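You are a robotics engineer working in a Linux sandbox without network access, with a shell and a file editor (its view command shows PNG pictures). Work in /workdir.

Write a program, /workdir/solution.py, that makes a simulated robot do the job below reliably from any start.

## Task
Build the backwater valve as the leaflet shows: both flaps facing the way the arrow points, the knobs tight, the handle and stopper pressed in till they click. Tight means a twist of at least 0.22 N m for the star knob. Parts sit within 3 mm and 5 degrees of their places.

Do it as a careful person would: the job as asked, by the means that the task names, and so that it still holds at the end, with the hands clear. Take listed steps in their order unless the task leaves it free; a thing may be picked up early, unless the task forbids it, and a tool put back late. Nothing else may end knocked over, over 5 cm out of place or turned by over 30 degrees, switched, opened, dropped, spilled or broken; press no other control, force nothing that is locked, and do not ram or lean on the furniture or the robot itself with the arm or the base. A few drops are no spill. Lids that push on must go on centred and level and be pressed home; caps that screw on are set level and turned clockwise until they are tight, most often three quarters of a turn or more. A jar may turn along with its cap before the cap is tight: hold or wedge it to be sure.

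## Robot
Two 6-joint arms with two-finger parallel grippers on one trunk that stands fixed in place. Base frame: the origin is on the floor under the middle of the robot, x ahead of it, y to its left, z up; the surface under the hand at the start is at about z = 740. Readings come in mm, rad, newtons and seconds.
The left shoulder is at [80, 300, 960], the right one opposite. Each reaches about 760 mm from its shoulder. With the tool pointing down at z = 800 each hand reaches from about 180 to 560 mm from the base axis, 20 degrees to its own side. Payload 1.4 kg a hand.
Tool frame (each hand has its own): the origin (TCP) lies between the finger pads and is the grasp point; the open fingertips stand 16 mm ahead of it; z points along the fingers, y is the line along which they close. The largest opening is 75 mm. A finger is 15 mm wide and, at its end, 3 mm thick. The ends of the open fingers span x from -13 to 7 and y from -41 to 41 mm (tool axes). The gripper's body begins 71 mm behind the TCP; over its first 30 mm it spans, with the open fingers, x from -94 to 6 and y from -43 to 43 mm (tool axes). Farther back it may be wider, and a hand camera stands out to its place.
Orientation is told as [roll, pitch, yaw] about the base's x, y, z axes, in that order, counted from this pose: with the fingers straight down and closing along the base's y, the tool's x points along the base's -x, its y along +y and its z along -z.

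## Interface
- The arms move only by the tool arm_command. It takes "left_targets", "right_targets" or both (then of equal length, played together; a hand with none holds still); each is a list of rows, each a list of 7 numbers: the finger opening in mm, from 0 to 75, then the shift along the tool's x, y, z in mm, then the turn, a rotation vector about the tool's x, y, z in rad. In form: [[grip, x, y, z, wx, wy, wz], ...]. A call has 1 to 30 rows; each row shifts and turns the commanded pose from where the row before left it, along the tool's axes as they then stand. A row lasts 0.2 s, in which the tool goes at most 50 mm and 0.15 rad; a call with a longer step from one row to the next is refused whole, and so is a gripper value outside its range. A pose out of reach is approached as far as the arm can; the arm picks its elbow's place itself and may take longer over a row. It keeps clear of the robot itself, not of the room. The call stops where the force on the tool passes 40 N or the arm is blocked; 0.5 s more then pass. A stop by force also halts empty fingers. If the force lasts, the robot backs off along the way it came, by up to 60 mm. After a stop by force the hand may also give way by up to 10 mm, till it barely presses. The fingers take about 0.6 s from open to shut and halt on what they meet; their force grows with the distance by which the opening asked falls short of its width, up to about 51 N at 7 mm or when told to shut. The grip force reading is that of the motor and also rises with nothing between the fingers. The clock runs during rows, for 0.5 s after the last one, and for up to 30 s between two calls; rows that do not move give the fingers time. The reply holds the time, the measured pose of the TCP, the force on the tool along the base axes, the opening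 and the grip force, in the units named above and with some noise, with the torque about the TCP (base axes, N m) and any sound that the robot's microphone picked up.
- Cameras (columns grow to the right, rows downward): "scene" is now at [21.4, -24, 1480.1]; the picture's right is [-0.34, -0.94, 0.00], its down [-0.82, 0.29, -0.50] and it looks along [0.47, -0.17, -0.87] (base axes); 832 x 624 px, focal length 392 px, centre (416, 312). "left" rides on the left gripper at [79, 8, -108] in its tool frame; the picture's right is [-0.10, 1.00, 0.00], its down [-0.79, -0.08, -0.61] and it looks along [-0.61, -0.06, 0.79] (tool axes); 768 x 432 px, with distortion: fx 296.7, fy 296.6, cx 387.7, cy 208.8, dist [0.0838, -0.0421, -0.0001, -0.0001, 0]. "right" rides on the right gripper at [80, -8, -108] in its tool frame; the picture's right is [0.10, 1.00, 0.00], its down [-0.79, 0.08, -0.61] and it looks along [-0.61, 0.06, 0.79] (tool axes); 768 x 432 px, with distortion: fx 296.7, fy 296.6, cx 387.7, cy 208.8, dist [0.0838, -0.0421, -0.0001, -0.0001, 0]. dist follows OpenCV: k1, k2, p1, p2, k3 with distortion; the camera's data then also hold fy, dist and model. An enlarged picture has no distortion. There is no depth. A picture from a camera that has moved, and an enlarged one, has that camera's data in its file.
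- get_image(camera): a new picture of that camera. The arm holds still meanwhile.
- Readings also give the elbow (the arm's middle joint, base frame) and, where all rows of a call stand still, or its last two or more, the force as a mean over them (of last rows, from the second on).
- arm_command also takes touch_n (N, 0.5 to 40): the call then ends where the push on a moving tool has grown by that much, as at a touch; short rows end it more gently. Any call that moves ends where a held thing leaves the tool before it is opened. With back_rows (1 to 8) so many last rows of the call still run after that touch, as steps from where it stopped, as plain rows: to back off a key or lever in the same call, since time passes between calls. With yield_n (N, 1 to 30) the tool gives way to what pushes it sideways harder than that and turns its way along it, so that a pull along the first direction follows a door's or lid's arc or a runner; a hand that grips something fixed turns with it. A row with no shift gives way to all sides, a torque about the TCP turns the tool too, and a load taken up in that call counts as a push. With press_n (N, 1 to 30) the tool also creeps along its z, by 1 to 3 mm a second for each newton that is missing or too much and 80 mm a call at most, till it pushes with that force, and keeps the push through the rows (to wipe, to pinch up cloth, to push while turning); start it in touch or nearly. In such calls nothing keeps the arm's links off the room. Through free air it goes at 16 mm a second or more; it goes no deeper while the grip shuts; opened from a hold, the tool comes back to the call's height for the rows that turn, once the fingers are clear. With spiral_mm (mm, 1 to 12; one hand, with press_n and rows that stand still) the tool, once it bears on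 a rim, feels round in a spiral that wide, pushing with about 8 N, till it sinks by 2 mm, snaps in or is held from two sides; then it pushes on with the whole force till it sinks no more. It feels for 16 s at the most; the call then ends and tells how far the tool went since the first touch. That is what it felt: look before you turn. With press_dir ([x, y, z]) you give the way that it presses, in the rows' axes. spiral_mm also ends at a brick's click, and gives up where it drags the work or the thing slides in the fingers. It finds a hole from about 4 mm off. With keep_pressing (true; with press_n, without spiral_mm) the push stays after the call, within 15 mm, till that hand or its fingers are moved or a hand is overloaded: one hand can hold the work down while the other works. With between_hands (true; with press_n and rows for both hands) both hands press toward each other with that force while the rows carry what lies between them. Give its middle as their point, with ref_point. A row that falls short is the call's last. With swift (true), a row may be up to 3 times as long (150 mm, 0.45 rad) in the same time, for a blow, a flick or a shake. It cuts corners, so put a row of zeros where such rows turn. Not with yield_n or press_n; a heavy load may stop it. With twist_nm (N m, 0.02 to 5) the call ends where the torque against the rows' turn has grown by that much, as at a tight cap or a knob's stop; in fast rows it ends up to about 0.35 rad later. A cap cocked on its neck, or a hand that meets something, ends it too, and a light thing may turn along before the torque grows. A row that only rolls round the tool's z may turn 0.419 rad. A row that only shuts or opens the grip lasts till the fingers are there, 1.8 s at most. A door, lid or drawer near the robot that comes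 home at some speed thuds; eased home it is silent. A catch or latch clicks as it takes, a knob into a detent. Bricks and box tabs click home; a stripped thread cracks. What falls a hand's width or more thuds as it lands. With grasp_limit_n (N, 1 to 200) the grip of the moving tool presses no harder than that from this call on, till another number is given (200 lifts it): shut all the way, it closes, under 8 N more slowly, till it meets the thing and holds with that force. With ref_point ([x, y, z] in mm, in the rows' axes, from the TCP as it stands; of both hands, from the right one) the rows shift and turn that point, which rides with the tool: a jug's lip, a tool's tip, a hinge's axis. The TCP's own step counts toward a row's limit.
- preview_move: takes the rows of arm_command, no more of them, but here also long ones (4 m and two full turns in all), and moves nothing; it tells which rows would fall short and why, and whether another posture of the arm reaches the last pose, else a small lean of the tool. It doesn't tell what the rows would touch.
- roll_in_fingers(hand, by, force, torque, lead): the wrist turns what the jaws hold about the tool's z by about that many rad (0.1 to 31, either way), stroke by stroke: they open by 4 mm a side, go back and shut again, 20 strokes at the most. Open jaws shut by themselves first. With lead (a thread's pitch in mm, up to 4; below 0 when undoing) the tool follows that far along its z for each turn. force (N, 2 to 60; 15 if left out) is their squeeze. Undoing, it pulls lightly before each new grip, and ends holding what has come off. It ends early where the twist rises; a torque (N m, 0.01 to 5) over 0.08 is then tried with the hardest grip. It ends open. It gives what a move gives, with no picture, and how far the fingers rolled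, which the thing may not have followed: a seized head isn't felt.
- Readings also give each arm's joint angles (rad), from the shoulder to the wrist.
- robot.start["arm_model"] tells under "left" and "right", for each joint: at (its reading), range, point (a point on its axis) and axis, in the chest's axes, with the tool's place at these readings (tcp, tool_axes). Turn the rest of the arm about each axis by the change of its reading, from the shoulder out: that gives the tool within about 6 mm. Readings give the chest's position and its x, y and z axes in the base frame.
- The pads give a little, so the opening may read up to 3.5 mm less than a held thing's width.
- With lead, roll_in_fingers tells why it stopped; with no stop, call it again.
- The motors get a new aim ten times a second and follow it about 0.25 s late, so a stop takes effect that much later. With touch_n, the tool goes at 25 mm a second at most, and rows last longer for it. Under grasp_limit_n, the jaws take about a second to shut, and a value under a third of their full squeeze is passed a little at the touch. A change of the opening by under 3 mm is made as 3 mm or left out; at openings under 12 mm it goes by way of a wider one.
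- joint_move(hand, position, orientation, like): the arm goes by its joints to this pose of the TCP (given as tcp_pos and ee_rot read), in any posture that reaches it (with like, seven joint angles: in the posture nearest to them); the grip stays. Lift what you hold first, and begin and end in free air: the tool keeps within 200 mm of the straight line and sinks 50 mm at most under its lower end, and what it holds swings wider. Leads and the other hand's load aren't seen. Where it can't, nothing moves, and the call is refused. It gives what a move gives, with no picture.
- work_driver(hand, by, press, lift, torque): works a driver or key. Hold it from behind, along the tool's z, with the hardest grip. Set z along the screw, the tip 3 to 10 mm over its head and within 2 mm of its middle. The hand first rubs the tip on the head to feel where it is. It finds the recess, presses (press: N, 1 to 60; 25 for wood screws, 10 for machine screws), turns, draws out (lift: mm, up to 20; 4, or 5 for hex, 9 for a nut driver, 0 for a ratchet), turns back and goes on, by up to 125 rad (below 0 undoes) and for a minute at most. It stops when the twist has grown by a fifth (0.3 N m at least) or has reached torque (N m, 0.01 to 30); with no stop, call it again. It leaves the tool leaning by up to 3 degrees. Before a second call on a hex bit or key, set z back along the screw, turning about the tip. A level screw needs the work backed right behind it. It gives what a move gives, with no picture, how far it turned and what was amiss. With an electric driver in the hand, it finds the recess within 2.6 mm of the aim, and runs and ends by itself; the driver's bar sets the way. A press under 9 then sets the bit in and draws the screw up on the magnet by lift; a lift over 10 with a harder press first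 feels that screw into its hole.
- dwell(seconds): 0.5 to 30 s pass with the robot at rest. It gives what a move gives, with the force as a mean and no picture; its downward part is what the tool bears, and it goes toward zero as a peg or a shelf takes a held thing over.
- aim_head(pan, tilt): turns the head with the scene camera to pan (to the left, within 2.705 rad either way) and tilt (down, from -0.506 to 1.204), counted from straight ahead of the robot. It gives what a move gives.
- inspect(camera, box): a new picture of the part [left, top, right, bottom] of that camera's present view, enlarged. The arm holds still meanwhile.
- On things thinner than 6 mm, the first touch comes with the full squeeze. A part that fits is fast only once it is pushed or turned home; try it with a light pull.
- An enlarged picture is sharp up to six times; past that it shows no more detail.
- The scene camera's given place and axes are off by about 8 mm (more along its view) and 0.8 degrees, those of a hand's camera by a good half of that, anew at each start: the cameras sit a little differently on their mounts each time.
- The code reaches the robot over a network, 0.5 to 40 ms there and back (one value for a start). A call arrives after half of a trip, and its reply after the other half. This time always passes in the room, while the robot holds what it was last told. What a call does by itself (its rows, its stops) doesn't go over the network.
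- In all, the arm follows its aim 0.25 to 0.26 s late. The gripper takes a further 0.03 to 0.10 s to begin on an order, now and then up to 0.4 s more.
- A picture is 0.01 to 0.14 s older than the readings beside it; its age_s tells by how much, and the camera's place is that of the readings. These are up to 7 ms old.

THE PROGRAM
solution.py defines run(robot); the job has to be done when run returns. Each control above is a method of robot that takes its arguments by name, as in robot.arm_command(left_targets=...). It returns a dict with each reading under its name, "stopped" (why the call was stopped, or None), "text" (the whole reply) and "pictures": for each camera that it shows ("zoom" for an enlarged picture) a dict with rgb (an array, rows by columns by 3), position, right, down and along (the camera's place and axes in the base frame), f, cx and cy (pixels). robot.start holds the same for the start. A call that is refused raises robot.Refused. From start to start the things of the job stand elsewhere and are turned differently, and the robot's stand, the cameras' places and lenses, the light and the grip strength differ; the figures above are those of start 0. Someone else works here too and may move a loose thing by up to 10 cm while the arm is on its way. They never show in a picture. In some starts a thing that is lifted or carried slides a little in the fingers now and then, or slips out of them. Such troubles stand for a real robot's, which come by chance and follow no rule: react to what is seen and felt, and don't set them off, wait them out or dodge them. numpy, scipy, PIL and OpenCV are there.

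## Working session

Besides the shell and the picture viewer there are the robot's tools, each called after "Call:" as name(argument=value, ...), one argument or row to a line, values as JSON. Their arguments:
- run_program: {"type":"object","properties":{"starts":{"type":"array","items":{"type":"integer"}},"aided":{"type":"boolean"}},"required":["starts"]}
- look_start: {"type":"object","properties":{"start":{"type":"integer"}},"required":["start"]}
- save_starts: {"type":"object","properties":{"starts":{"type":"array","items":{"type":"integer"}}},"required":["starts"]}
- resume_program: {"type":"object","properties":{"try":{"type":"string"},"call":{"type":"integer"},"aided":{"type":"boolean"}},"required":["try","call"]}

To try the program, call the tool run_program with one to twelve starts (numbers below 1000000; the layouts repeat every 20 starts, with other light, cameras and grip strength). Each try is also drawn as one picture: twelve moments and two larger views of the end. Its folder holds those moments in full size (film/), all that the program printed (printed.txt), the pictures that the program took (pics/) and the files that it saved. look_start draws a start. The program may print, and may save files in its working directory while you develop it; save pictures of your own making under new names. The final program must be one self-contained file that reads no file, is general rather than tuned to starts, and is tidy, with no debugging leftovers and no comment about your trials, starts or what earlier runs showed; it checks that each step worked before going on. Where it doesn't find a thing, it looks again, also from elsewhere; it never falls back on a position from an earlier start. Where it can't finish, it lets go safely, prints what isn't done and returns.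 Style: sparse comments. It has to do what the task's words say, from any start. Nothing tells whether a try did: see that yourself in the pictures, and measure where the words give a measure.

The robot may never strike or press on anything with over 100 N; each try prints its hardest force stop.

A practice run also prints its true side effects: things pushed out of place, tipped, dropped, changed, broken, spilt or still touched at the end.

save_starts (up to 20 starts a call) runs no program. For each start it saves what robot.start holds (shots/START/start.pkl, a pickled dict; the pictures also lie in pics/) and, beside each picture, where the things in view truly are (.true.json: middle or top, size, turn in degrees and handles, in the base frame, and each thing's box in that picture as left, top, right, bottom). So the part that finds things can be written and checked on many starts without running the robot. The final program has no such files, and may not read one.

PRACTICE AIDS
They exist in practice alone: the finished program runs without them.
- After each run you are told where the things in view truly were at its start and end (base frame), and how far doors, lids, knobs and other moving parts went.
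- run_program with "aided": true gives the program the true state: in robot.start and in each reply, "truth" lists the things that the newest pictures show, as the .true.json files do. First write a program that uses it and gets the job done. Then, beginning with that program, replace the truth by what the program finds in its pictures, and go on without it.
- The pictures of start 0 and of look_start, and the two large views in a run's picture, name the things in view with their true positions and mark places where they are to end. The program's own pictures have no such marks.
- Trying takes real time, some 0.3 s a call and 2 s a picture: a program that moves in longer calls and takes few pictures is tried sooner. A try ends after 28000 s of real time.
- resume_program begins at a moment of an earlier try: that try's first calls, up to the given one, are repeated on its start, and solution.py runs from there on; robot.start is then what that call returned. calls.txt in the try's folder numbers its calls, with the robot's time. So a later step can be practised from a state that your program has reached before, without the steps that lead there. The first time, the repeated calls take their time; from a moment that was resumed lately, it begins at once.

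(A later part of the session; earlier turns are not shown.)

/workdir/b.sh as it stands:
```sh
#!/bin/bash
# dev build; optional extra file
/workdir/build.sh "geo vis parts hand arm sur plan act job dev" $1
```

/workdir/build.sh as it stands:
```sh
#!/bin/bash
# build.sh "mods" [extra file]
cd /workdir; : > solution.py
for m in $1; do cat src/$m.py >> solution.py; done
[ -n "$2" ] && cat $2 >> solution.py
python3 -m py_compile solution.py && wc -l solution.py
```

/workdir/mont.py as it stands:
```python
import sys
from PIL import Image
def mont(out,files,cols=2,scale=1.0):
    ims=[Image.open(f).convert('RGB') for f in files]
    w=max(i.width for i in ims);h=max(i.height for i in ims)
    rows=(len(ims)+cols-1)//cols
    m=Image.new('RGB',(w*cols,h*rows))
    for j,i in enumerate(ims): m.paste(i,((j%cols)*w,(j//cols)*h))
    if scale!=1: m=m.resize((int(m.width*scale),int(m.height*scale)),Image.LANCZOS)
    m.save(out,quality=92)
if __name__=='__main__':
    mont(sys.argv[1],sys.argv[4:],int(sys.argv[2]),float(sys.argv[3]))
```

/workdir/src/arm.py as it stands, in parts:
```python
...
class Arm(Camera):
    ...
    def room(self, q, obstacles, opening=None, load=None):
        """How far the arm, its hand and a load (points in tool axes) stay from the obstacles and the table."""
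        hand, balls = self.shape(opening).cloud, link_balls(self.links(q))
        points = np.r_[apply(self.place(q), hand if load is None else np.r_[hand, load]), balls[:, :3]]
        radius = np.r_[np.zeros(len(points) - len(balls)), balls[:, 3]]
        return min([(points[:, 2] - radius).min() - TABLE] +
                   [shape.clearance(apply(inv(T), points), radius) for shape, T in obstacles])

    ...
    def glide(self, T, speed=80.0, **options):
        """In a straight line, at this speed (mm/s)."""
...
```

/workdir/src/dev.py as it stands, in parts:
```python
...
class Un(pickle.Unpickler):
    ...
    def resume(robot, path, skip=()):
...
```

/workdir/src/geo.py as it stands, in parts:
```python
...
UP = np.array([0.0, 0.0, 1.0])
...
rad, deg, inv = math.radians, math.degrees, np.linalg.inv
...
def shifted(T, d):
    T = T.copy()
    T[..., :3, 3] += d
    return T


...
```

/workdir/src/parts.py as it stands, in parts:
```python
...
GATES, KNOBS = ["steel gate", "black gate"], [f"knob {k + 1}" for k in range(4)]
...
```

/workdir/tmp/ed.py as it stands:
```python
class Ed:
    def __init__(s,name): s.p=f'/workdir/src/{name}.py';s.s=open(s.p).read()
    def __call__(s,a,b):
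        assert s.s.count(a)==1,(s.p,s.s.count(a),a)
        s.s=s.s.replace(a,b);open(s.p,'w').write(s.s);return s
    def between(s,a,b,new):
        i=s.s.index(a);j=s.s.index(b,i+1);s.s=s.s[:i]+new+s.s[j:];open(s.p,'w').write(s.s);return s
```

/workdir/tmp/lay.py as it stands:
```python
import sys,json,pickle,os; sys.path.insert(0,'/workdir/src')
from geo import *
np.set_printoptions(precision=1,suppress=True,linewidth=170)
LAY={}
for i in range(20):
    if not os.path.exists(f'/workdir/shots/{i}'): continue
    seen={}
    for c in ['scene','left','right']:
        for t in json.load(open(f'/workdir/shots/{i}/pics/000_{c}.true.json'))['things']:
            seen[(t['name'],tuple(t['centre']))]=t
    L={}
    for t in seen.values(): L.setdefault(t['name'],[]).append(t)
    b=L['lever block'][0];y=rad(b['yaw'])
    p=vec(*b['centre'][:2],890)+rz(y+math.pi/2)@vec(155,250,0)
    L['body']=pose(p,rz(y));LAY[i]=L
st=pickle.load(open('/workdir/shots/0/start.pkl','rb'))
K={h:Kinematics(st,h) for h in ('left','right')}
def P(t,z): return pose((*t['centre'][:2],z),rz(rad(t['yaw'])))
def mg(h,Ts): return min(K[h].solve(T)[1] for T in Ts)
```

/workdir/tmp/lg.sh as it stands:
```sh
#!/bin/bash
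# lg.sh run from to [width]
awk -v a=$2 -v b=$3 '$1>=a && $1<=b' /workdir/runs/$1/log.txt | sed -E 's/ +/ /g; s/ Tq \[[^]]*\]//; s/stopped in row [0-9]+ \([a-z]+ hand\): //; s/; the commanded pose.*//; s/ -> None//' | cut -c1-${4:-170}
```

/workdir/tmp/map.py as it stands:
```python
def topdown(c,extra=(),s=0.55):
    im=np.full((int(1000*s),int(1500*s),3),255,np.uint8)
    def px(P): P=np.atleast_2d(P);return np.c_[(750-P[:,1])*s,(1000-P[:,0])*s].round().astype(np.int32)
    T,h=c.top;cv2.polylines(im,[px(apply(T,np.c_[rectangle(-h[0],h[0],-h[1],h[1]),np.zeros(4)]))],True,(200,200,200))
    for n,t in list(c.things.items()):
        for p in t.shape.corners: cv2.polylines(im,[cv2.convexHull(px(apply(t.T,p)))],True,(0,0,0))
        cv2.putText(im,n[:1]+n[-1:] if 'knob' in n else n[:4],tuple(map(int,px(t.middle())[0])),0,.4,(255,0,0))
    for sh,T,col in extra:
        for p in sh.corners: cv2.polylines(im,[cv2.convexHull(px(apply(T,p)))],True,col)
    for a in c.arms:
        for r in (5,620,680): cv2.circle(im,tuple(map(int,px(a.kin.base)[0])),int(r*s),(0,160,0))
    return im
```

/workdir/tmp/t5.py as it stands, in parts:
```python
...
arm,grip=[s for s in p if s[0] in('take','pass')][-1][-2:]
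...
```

View /workdir/tmp/a.jpg

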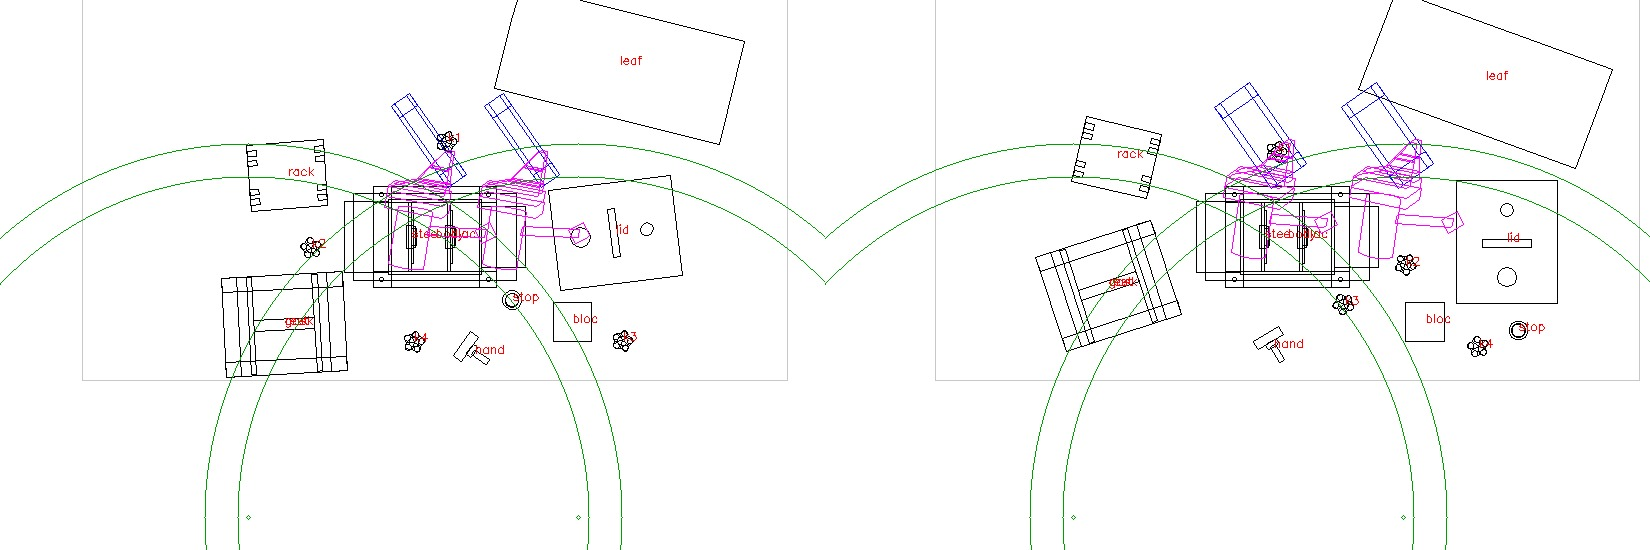

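```bash
cd /workdir && cat > tmp/f4.py <<'E'
exec(open('/workdir/tmp/ed.py').read())
e=Ed('job')
e('''                        yield 3 * abs(slant) + (aside / 70) ** 2, [shifted(P, d) for d in (lift, 0, end / 2, end, back, back + lift)]
''','''                        shifts = [lift, 0, end, back, back + lift, *(np.linspace(0 * end, end, 9) - 5 * UP)]
                        yield 3 * abs(slant) + (aside / 70) ** 2, [shifted(P, shift) for shift in shifts]
''')
e('''"""Goals that take the gasket, upright, down behind the thing, along the bench, and up again."""''','''"""Goals that take the gasket, upright, down behind the thing, along and up again; past the fifth, poses only ask for room."""''')
e("        for P in poses:\n            if arm.glide(P @ inv(arm.grasp), 35):","        for P in poses[:5]:\n            if arm.glide(P @ inv(arm.grasp), 35):")
E
python3 tmp/f4.py && ./b.sh; python3 tmp/t5.py 8 > tmp/o8.txt 2>&1 & python3 tmp/t5.py 18 | tail -n +3 | sed 's/np.float64//g; s/array//g'| cut -c1-200; wait; tail -n +3 tmp/o8.txt | sed 's/np.float64//g; s/array//g' | cut -c1-200
cat > tmp/e26.py <<'E'
def run(robot): resume(robot,'/workdir/runs/025_start18/state_184.pkl', KNOBS[1:]+['handle','stopper'])
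E
./b.sh tmp/e26.py
```

```text
2662 solution.py
148 15.085152864456177
feasible 95 456 15.585472822189331
3.1315054077773596 Rw28([96,-40,1] 45) put-46 s0 15.678007125854492 3
[([-47., 186.,   9.]), ([-47., 186., -41.]), ([183., 186., -41.]), ([163., 186., -41.]), ([163., 186.,   9.]), ([-47., 186., -46.]), ([-19., 186., -46.]), ([ 10., 186., -46.]), ([ 39., 186., -46.]), (
 [ 0.2  0.8 -0.5]
 [ 0.9  0.   0.3]]
[0.1, 0.19, 0.8, 0.81, 0.77, 0.19, 0.32, 0.45, 0.56, 0.65, 0.74, 0.8, 0.81, 0.8] [60.0, (22.4), (33.9), (29.1), 60.0, (17.4), (17.4), (17.4), (17.4), (3.8), (14.3), (19.8), (25.2), (28.9)]
then 0.8400000000000115 put8
266 13.128033638000488
feasible 130 910 14.025124788284302
3.1463871183109857 Rw28([96,-40,1] 45) put-46 s0 14.242711067199707 7
[([  5., 187.,   9.]), ([  5., 187., -41.]), ([175., 187., -41.]), ([155., 187., -41.]), ([155., 187.,   9.]), ([  5., 187., -46.]), ([ 26., 187., -46.]), ([ 48., 187., -46.]), ([ 69., 187., -46.]), (
 [ 0.2  0.8 -0.5]
 [ 0.9  0.   0.3]]
[0.1, 0.18, 0.78, 0.74, 0.65, 0.19, 0.29, 0.38, 0.47, 0.55, 0.62, 0.68, 0.74, 0.79] [(53.9), (22.4), (33.7), (29.6), 60.0, (17.4), (17.4), (11.2), (3.8), (14.3), (17.0), (19.8), (25.2), (28.9)]
then 0.8400000000000115 put8
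2663 solution.py
```

Call:
resume_program(
  try="025_start18",
  call=184,
  aided=true,
)

```text
start 18: the program ran to its end; ended at 1244 s after 388 calls; force stops 0; side effects: none; picture: runs/026_start18/film.png
truly, at the start (base frame, mm): steel flap gate middle [676.0, 229.0, 815.0], turned 167.0 degrees; black flap gate middle [744.0, 213.0, 815.0], turned 167.0 degrees; lid gasket middle [481.0, 235.0, 757.0], turned -72.0 degrees; backwater valve lid middle [561.0, -489.0, 758.0], turned 0.0 degrees; star knob middle [448.0, -192.0, 753.0], turned -115.0 degrees; star knob middle [520.0, -305.0, 753.0], turned -174.0 degrees; star knob middle [370.0, -437.0, 753.0], turned -135.0 degrees; locking handle middle [370.0, -65.0, 752.0], turned 121.0 degrees; test stopper middle [400.0, -510.0, 756.0], turned -165.0 degrees; lever block middle [415.0, -340.0, 757.0], turned -90.0 degrees; gasket rest middle [481.0, 235.0, 748.0], turned -72.0 degrees; gate rack middle [715.0, 220.0, 762.0], turned -13.0 degrees
truly, at the end (base frame, mm): steel flap gate middle [570.0, -48.0, 823.0], turned -90.0 degrees; lid gasket middle [570.0, -90.0, 891.0], turned -90.0 degrees; backwater valve lid middle [571.0, -90.0, 911.0], turned -90.0 degrees; star knob middle [448.0, -192.0, 753.0], turned -115.0 degrees; star knob middle [647.0, 6.0, 914.0], turned -98.0 degrees; star knob middle [520.0, -305.0, 753.0], turned -174.0 degrees; star knob middle [370.0, -437.0, 753.0], turned -135.0 degrees; locking handle middle [370.0, -65.0, 752.0], turned 121.0 degrees; test stopper middle [400.0, -510.0, 756.0], turned -165.0 degrees
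the gasket slipped out of the fingers
the lid does not sit right in the fingers; trying again
the lid slipped out of the fingers; trying again
built
```

```bash
cd /workdir; tmp/lg.sh 026_start18 184 330 135 | grep -vE "review|settle|set_by|clear_off|search|fingers|TROUBLE in (put|take|grab)|\`|gauge r|gauge l|~ gauge|line_up| put |guesses|scan|confirm|locate| spot r| spot l|take " | awk '{k=$3 $4 $5} !(k==p && $4=="regard"){print} {p=k}' | head -120
```

```text
 184 0s === STEP gasket
 184 0s fetch knob 1
 185 0s grab gasket right w28([96,-40,1] 45)
 188 421s R travel <-210.7,-127.6,-68.3 y-72 t135> | at [-213.8 -128.7 -65.7] lag [-1.1 3.1 2.7] open 40.3 F [ 0. -0. 0.] 
 189 421s ~ spot GASKET sup 0.82 n 642 moved [ 2.4 -0. 2.5 0.3 -0.1 -0.2]
 190 424s R glide <-215.0,-113.0,-98.7 y-72 t135> 60 touch_n=14 | at [-217.5 -114.6 -97.4] lag [-1.6 2.5 1.4] open 40.3 F [-2. -1. 1.] 
 192 425s ~ spot GASKET sup 0.82 n 590 moved [ 0.7 -0.2 -0. -0. -0.1 0.1]
 193 427s R glide <-217.8,-103.1,-121.9 y-72 t135> 25 touch_n=14 | at [-217.2 -103. -120.9] lag [ 0.2 -0.6 1. ] open 40.3 F [-0. -0. 0.
 194 428s clasp right gasket w28([96,-40,1] 45) | at [-217.5 -103.3 -120.8] lag [-0.2 -0. 0.6] open 27.0 F [-0. -1. -0.] 
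 195 429s STOPPED the held thing left the tool
 195 429s TEXT the held thing left the tool
 195 429s recover
 198 441s R travel [-1.2 -0.3 1.7 1.2 0. 0. ] | at [ 457.4 -425.9 199.5] lag [ 0.7 -0.7 -0.1] open 14.1 F [-1. -0. 1.] 
 200 441s ~ way GASKET sup 0.81 n 1570 share [0.96 1. ] <-321.6,-90.0,-134.3 y18 t0>
 200 441s fetch knob 1
 201 441s grab gasket right w28([96,-40,1] 45)
 204 462s R travel <-207.6,-129.0,-68.3 y-72 t135> | at [-208.9 -129.6 -66.2] lag [-0.5 1.3 2.1] open 39.9 F [ 0. -0. 0.] 
 205 462s ~ spot GASKET sup 0.82 n 634 moved [ 0.2 1.8 1.9 0.3 -0. 0. ]
 206 465s R glide <-213.5,-116.0,-99.3 y-72 t135> 60 touch_n=14 | at [-215.3 -117.3 -97.9] lag [-1.2 1.8 1.3] open 39.9 F [ 1. 3. -1.] 
 208 466s ~ spot GASKET sup 0.82 n 596 moved [ 2.7 -2.2 0.5 0. -0.1 -0.2]
 209 468s R glide <-214.5,-104.7,-121.9 y-72 t135> 25 touch_n=14 | at [-213.2 -105.8 -121.1] lag [-1.2 -1.3 0.8] open 39.9 F [-1. -2. 1
 211 470s clasp right gasket w28([96,-40,1] 45) | at [-215.1 -104.3 -121.8] lag [0.3 0.7 0.1] open 27.0 F [-2. -1. 0.] 
 212 471s R glide <-215.1,-104.3,-96.8 y-72 t135> 50 | at [-213.2 -106.3 -100.9] lag [-2.1 -2. -4. ] open 27.0 F [ 0. 1. -2.] 
 213 471s ~ regard GASKET sup 0.82 n 504 moved [ 0.2 -0.1 -0. 0. 0.1 0.1]
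 216 489s R travel <-36.3,144.3,110.3 y-10 t97> | at [-34.8 143.5 110.9] lag [-0.8 -1.5 0.6] open 27.0 F [ 0. 0. -0.] 
 217 489s ~ regard GASKET sup 0.69 n 292 moved [ 1.2 0.6 -0.2 -0.2 0.2 -0. ]
 218 490s R glide <-35.7,143.3,110.5 y-10 t97> 35 | at [-35.4 143.2 110.7] lag [-0.1 -0.3 0.1] open 27.0 F [-0. -1. -1.] 
 219 492s R glide <-35.7,143.3,60.5 y-10 t97> 35 | at [-35. 144.6 61.4] lag [ 1.3 -0.7 0.8] open 27.0 F [ 0. -0. -1.] 
 221 501s R glide <214.3,143.3,60.5 y-10 t97> 35 | at [213.9 144. 55.5] lag [ 0.6 0.5 -5. ] open 27.0 F [ 2. 1. -0.] 
 222 502s R glide <194.3,143.3,60.5 y-10 t97> 35 | at [195. 143.5 56.8] lag [ 0.1 -0.6 -3.8] open 27.0 F [-1. -1. 0.] 
 223 504s R glide <194.3,143.3,110.5 y-10 t97> 35 | at [194.4 144.5 103.7] lag [ 1.1 -0. -6.8] open 27.0 F [-0. 0. -0.] 
 224 504s ~ regard GASKET sup 0.75 n 506 moved [ 0.7 0.5 -0. -0.1 0.4 -0.2]
 226 515s R travel [-1.2 -0.3 1.7 1.2 0. 0. ] | at [ 456.1 -431.3 197.1] lag [-4.6 0.7 -2.4] open 27.0 F [ 1. -1. -0.] 
 228 515s ~ way KNOB sup 0.90 n 68 share [0.59 0.99] <161.9,198.1,-150.0 y-37 t0>
 228 515s fetch knob 1
 231 535s R travel <213.3,213.7,111.9 y20 t90> | at [215. 217. 115.6] lag [ 3.4 -1.7 3.7] open 27.0 F [-0. -1. 0.] 
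 232 535s ~ regard GASKET sup 0.70 n 296 moved [ 0.5 0.9 -0.2 -0.2 0.2 -0.3]
 233 536s R glide <213.4,213.5,112.1 y20 t90> 35 | at [215. 217. 115.5] lag [ 3.6 -1.6 3.4] open 27.0 F [-0. 0. -0.] 
 234 538s R glide <213.4,213.5,62.1 y20 t90> 35 | at [215.6 217.4 66.5] lag [ 4. -2.3 4.3] open 27.0 F [0. 0. 0.] 
 235 542s R glide <229.0,124.9,62.1 y20 t90> 35 | at [230.3 128.9 63. ] lag [ 4. -1.3 0.9] open 27.0 F [ 2. 0. -2.] 
 236 543s R glide <225.6,144.6,62.1 y20 t90> 35 | at [225.3 148.8 65.6] lag [4.2 0.3 3.5] open 27.0 F [-2. 0. -0.] 
 237 545s R glide <225.6,144.6,112.1 y20 t90> 35 | at [226.2 148.4 114.4] lag [ 3.9 -0.7 2.3] open 27.0 F [ 1. 0. -2.] 
 238 545s ~ regard GASKET sup 0.72 n 509 moved [ 0.6 0.8 -0. -0.2 0.2 -0.3]
 240 557s R travel [-1.2 -0.3 1.7 1.2 0. 0. ] | at [ 455.5 -429. 195.4] lag [-2.3 1.3 -4.2] open 27.0 F [ 0. 0. -0.] 
 242 557s ~ way KNOB sup 0.87 n 66 share [0.56 1. ] <161.1,147.0,-150.0 y-47 t0>
 245 567s R travel <96.0,-50.4,52.6 y-90 t135> | at [ 99.6 -49.9 53.9] lag [ 0.6 -3.6 1.3] open 27.0 F [ 1. -0. -0.] 
 245 567s post_watcher right (<0.0,0.0,42.0 y-0 t0> <0.0,0.0,25.0 y-0 t0> <0.0,0.0,8.5 y-0 t0>) [..]
 247 576s L travel [-0.62 0.33 1.58 0.17 0.19 0.92] 40 | at [-75. -51.8 140.1] lag [ 1.6 1. -0.1] open 64.2 F [-1. 0. 0.] 
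 248 576s ~ regard GASKET sup 0.81 n 422 moved [ 0.8 -0.2 -0. 0.1 0.4 0.5]
 250 577s R glide <95.5,-48.7,35.1 y-90 t135> 40 | at [ 99. -47.3 37.9] lag [ 1.4 -3.4 2.8] open 27.0 F [-0. 0. 0.] 
 254 580s ~ regard GASKET sup 0.83 n 421 moved [ 1.5 -0.1 -0.4 0. -0.1 0.4]
 256 582s R glide <95.8,-48.5,35.2 y-90 t135> 40 | at [ 95.2 -47.8 35.5] lag [0.7 0.6 0.3] open 27.0 F [ 0. -0. -2.] 
 259 584s ~ regard GASKET sup 0.84 n 419 moved [ 1.7 -0.1 -0.2 -0. -0.1 0.3]
 261 585s R glide <95.5,-47.7,34.8 y-90 t135> 40 | at [ 95.7 -48.5 34. ] lag [-0.8 -0.1 -0.8] open 27.0 F [ 1. 1. -1.] 
 265 588s ~ regard GASKET sup 0.83 n 417 moved [ 2.2 -0. -0.5 -0. -0.1 0.4]
 267 589s lower right <0.0,0.0,8.5 y-0 t0> 4
 268 590s R glide <95.4,-47.5,28.4 y-90 t134> 20 touch_n=14 | at [ 95.7 -47.7 30.1] lag [-0.2 -0.3 1.8] open 27.0 F [ 0. -0. -1.] 
 269 592s R glide <95.4,-47.5,20.6 y-90 t134> 20 touch_n=14 | at [ 95. -47.6 23.4] lag [-0.1 0.4 2.8] open 27.0 F [ 0. -0. 0.] 
 270 592s R glide <95.4,-47.5,18.3 y-90 t134> 20 touch_n=14 | at [ 95.5 -47.5 20.7] lag [ 0.1 -0.1 2.4] open 27.0 F [ 0. 0. -0.] 
 271 592s ~ regard GASKET sup 0.82 n 389 moved [ 2.2 -0. -0.5 -0. -0.1 0.3]
 273 594s leave right
 274 596s R glide <95.4,-65.9,68.3 y-90 t134> | at [ 95.5 -64.6 67.6] lag [ 1.3 -0. -0.7] open 38.0 F [ 0. -0. -0.] 
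 276 604s L travel [ 1.2 -0.3 1.7 1.2 0. 0. ] | at [-624.1 -414.8 192.6] lag [ 0.2 -0.3 1.1] open 64.2 F [-0. 1. 1.] 
 277 608s R travel [-1.2 -0.3 1.7 1.2 0. 0. ] | at [ 455.1 -429.3 201.1] lag [-2.6 1.6 1.5] open 38.0 F [ 0. -1. -0.] 
 277 608s examine gasket <0.0,0.0,0.0 y-0 t0> (1.50 0.01)
 278 608s ~ examine GASKET sup 0.87 n 1068 moved [ 1. 0.1 -0.8 -0. 0. 0. ]
 278 608s === CHECKPOINT gasket done real 526s cpu 39s pics 30 rss 451 MB
 278 608s === STEP lid
 279 608s grab lid right w36([-64,0,15] 30)
 281 615s R travel <399.5,-95.2,-64.5 y-90 t150> | at [398.7 -96.1 -65. ] lag [-0.9 0.8 -0.4] open 50.2 F [-0. -0. 0.] 
 282 615s ~ spot LID sup 0.78 n 619 moved [-0.7 -0.8 0.2 -0.1 0.2 0. ]
 283 617s R glide <400.3,-86.8,-98.0 y-90 t150> 60 touch_n=14 | at [398.7 -88.3 -97.6] lag [-1.5 1.6 0.5] open 50.2 F [-0. 1. 0.] 
 286 619s ~ spot LID sup 0.81 n 609 moved [-0.3 -0.7 0.3 -0.1 -0.1 -0.1]
 287 621s R glide <400.9,-80.7,-121.9 y-90 t150> 25 touch_n=14 | at [ 401. -81.3 -121.7] lag [-0.6 -0.1 0.3] open 50.2 F [-2. 0. 1.] 
 288 622s clasp right lid w36([-64,0,15] 30) | at [ 401.2 -81.4 -122.1] lag [-0.4 -0.3 -0.3] open 35.3 F [-2. 1. 1.] 
 289 624s R glide <401.2,-81.4,-97.1 y-90 t150> 50 | at [ 400.4 -86.6 -102.4] lag [-5.3 0.9 -5.1] open 35.3 F [ 2. -1. -3.] 
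 291 624s ~ regard LID sup 0.84 n 499 moved [ 0.2 -0.1 0. 0.1 6.4 0.3]
 291 624s lay right <423.9,-19.5,-150.3 y2 t0>
 293 633s R travel <350.9,-22.0,-98.7 y-178 t144> | at [352.1 -17.3 -93.4] lag [ 4.7 -1.2 5.1] open 35.0 F [ 1. -0. -2.] 
 294 633s ~ regard LID sup 0.32 n 493 moved [-0.2 1.1 1.5 9.9 1.8 1. ]
 294 633s recover
 294 633s set_down right
 296 644s R travel <400.0,-83.7,-40.6 y-90 t161> | at [404. -80.3 -40.2] lag [ 3.3 -4.1 0. ] open 34.6 F [-1. 0. -3.] 
 297 647s R glide <400.0,-83.7,-74.6 y-90 t161> 15 touch_n=6 | at [403.3 -82.5 -72.7] lag [ 1.2 -3.4 1.7] open 34.6 F [-1. 0. -1.] 
 299 650s R glide <400.7,-91.2,-24.9 y-91 t160> | at [400.4 -90.8 -25.8] lag [ 0.4 0.3 -0.8] open 60.4 F [-1. -1. -1.] 
 300 654s R travel [-1.2 -0.3 1.7 1.2 0. 0. ] | at [ 459. -427.4 201.1] lag [-0.8 -2.2 1.6] open 60.4 F [ 1. -0. 1.] 
 302 654s ~ way LEAFLET sup 0.61 n 574 share [1. 0.75] <365.2,332.5,-149.7 y-14 t0>
 303 654s ~ way LID sup 0.83 n 1297 share [1. 1.] <390.7,-21.8,-150.1 y102 t0>
 303 654s grab lid right w36([-64,0,14] 15)
 305 662s R travel <406.2,-95.7,-63.0 y-78 t165> | at [407.4 -95. -62.2] lag [ 0.7 -1.1 0.8] open 50.5 F [-3. 1. -0.] 
 306 662s ~ spot LID sup 0.81 n 605 moved [-1.2 -0.1 0.2 -0.2 0.3 0.1]
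 307 664s R glide <405.5,-92.4,-97.1 y-78 t165> 60 touch_n=14 | at [407.6 -91.4 -96.8] lag [ 1. -2.1 0.3] open 50.5 F [-0. 0. -1.] 
 309 665s ~ spot LID sup 0.82 n 584 moved [ 0.2 -0. -0.3 -0. 0.1 -0. ]
 310 667s R glide <404.8,-88.9,-122.0 y-78 t165> 25 touch_n=14 | at [ 404.2 -89.6 -121.8] lag [-0.7 0.6 0.3] open 50.5 F [-0. -0. -0.] 
 311 668s clasp right lid w36([-64,0,14] 15) | at [ 405.1 -89.7 -122.1] lag [-0.4 -0.6 -0.2] open 35.3 F [ 0. -1. 1.] 
 312 670s R glide <405.1,-89.7,-97.1 y-78 t165> 50 | at [ 403.7 -93.3 -101.5] lag [-3.6 1.4 -4.2] open 35.3 F [ 0. -1. -2.] 
 314 671s ~ regard LID sup 0.82 n 540 moved [-0.1 -0.1 0.5 -1.4 6.6 -0.3]
 314 671s lay right <415.2,28.9,-150.3 y35 t0>
 315 674s STOPPED the held thing left the tool
 315 674s TEXT the held thing left the tool
 315 674s recover
 317 680s R travel [-1.2 -0.3 1.7 1.2 0. 0. ] | at [ 458. -427. 199.] lag [-0.4 -1.3 -0.6] open 14.1 F [ 1. -1. 1.] 
 319 680s ~ way LID sup 0.82 n 1275 share [1. 0.99] <398.2,20.4,-150.0 y78 t0>
 319 680s grab lid right w36([-64,0,17] 45)
 321 689s R travel <413.7,-57.1,-68.1 y-27 t135> | at [412.5 -57.8 -67.1] lag [-0.6 1.2 0.9] open 50.2 F [-1. 1. 1.] 
 322 689s ~ spot LID sup 0.75 n 382 moved [-1.9 1.7 0.7 0.2 -0. 0. ]
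 323 691s R glide <400.3,-53.0,-99.7 y-27 t135> 60 touch_n=14 | at [400. -54.3 -98.6] lag [-1.4 0.3 1.1] open 50.2 F [-3. 2. 0.] 
 326 693s ~ spot LID sup 0.71 n 352 moved [-1. -2.5 -0.1 -0. 0. -0.3]
 327 695s R glide <394.0,-49.5,-122.9 y-28 t135> 25 touch_n=14 | at [ 393.9 -49. -122.5] lag [0.6 0.1 0.4] open 50.2 F [ 1. -2. -0.] 
 328 696s clasp right lid w36([-64,0,17] 45) | at [ 393.4 -49.7 -123.9] lag [-0.5 0.5 -1.2] open 34.6 F [ 0. -2. 0.] 
 329 698s R glide <393.4,-49.7,-98.9 y-28 t135> 50 | at [ 393.4 -56.3 -103.7] lag [-6.6 0.1 -4.8] open 34.6 F [-2. 2. -3.] 
```

```bash
cd /workdir && tmp/lg.sh 026_start18 329 345 135 | grep -E "regard|lay|PLAN|spot L|clasp" | head; python3 tmp/plantest.py all lid | paste - - | cut -c1-150; python3 mont.py tmp/a.jpg 2 0.8 runs/026_start18/o0291_regard_LID.jpg runs/026_start18/o0294_regard_LID.jpg
```

```text
 331 699s ~ regard LID sup 0.71 n 305 moved [ 0.8 1.9 0.4 0.4 -0.1 0.2]
 331 699s ~ regard LID sup 0.71 n 300 moved [ 0.9 2. 0.5 0.5 -0.2 0.1]
 331 699s PLAN lid 3.2 cpu 0.4: put <0.0,0.0,3.0 y-0 t0>
 336 724s ~ regard LID sup 0.75 n 297 moved [ 1.1 -0.5 0.8 0.1 -0.2 0.4]
 336 724s ~ regard LID sup 0.75 n 299 moved [ 1. -0.5 0.8 0.1 -0.2 0.4]
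 343 728s ~ regard LID sup 0.76 n 298 moved [-0.2 -0.2 0. 0.1 0. 0.4]
 343 728s ~ regard LID sup 0.76 n 299 moved [-0.1 -0.2 0. 0.1 0. 0.4]
-- 0	  lid        0.0 0.2s Rw14([-3,9,18] 38) put3
-- 1	  lid        0.1 0.0s Rw14([-3,11,18] 52) put3
-- 2	  lid        2.7 0.5s Rw14([-3,-5,16] 23) lay[ 502. -451.] Rw14([-3,10,18] 45) put3
-- 3	  lid        0.5 0.1s Rw14([-3,10,18] 45) put3
-- 4	  lid        5.5 0.5s Lw23([58,0,15] 30) lay[152. 790.] Lw14([-3,2,15] 8) put3
-- 5	  lid        0.0 0.0s Rw14([-3,10,18] 45) put3
-- 6	  lid        3.4 0.4s Rw36([-64,0,17] 45) put3
-- 8	  lid        0.0 0.0s Rw14([-3,10,18] 45) put3
-- 9	  lid        3.5 0.4s Rw36([-64,0,17] 45) put3
-- 10	  lid        3.4 0.4s Rw14([-3,-5,16] 23) lay[ 524. -506.] Rw14([-3,10,18] 45) put3
-- 11	  lid        0.0 0.0s Rw14([-3,11,18] 52) put3
-- 12	  lid        2.9 0.4s Rw14([-3,-2,15] 8) lay[ 501. -564.] Rw14([-3,10,18] 45) put3
-- 13	  lid        0.0 0.0s Lw14([-3,7,17] 30) put3
-- 14	  lid        0.0 0.0s Lw14([-3,9,18] 38) put3
-- 15	  lid        0.0 0.0s Rw14([-3,2,15] 8) put3
-- 16	  lid        0.3 0.0s Rw14([-3,11,18] 52) put3
-- 17	  lid        0.0 0.0s Rw14([-3,10,18] 45) put3
-- 18	  lid        5.0 0.4s Rw36([-64,0,15] 30) lay[ 597. -551.] Rw14([-3,10,18] 45) put3
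-- 19	  lid        0.0 0.0s Rw14([-3,11,18] 52) put3
rss 125	
```

View /workdir/tmp/a.jpg

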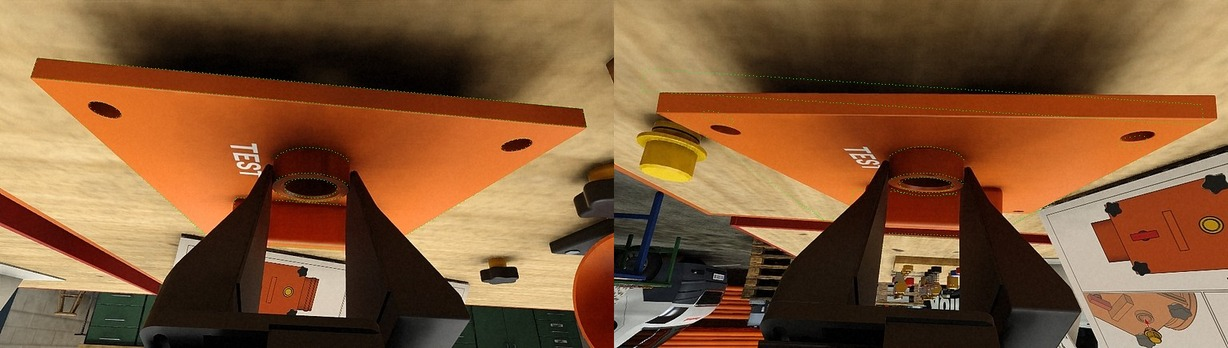

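```bash
cd /workdir && ls && wc -l src/*.py && df -h . | tail -1
```

```text
__pycache__
b.sh
build.sh
dv.py
mont.py
pics
runs
shots
solution.py
src
src_ctx3
src_ctx8
start0
tmp
   326 src/act.py
   382 src/arm.py
   165 src/dev.py
    53 src/dev0.py
   183 src/geo.py
    55 src/hand.py
   380 src/job.py
   148 src/parts.py
   289 src/plan.py
   314 src/sur.py
   420 src/vis.py
  2715 total
/dev/vda        252G   21G   61G  26% /
```

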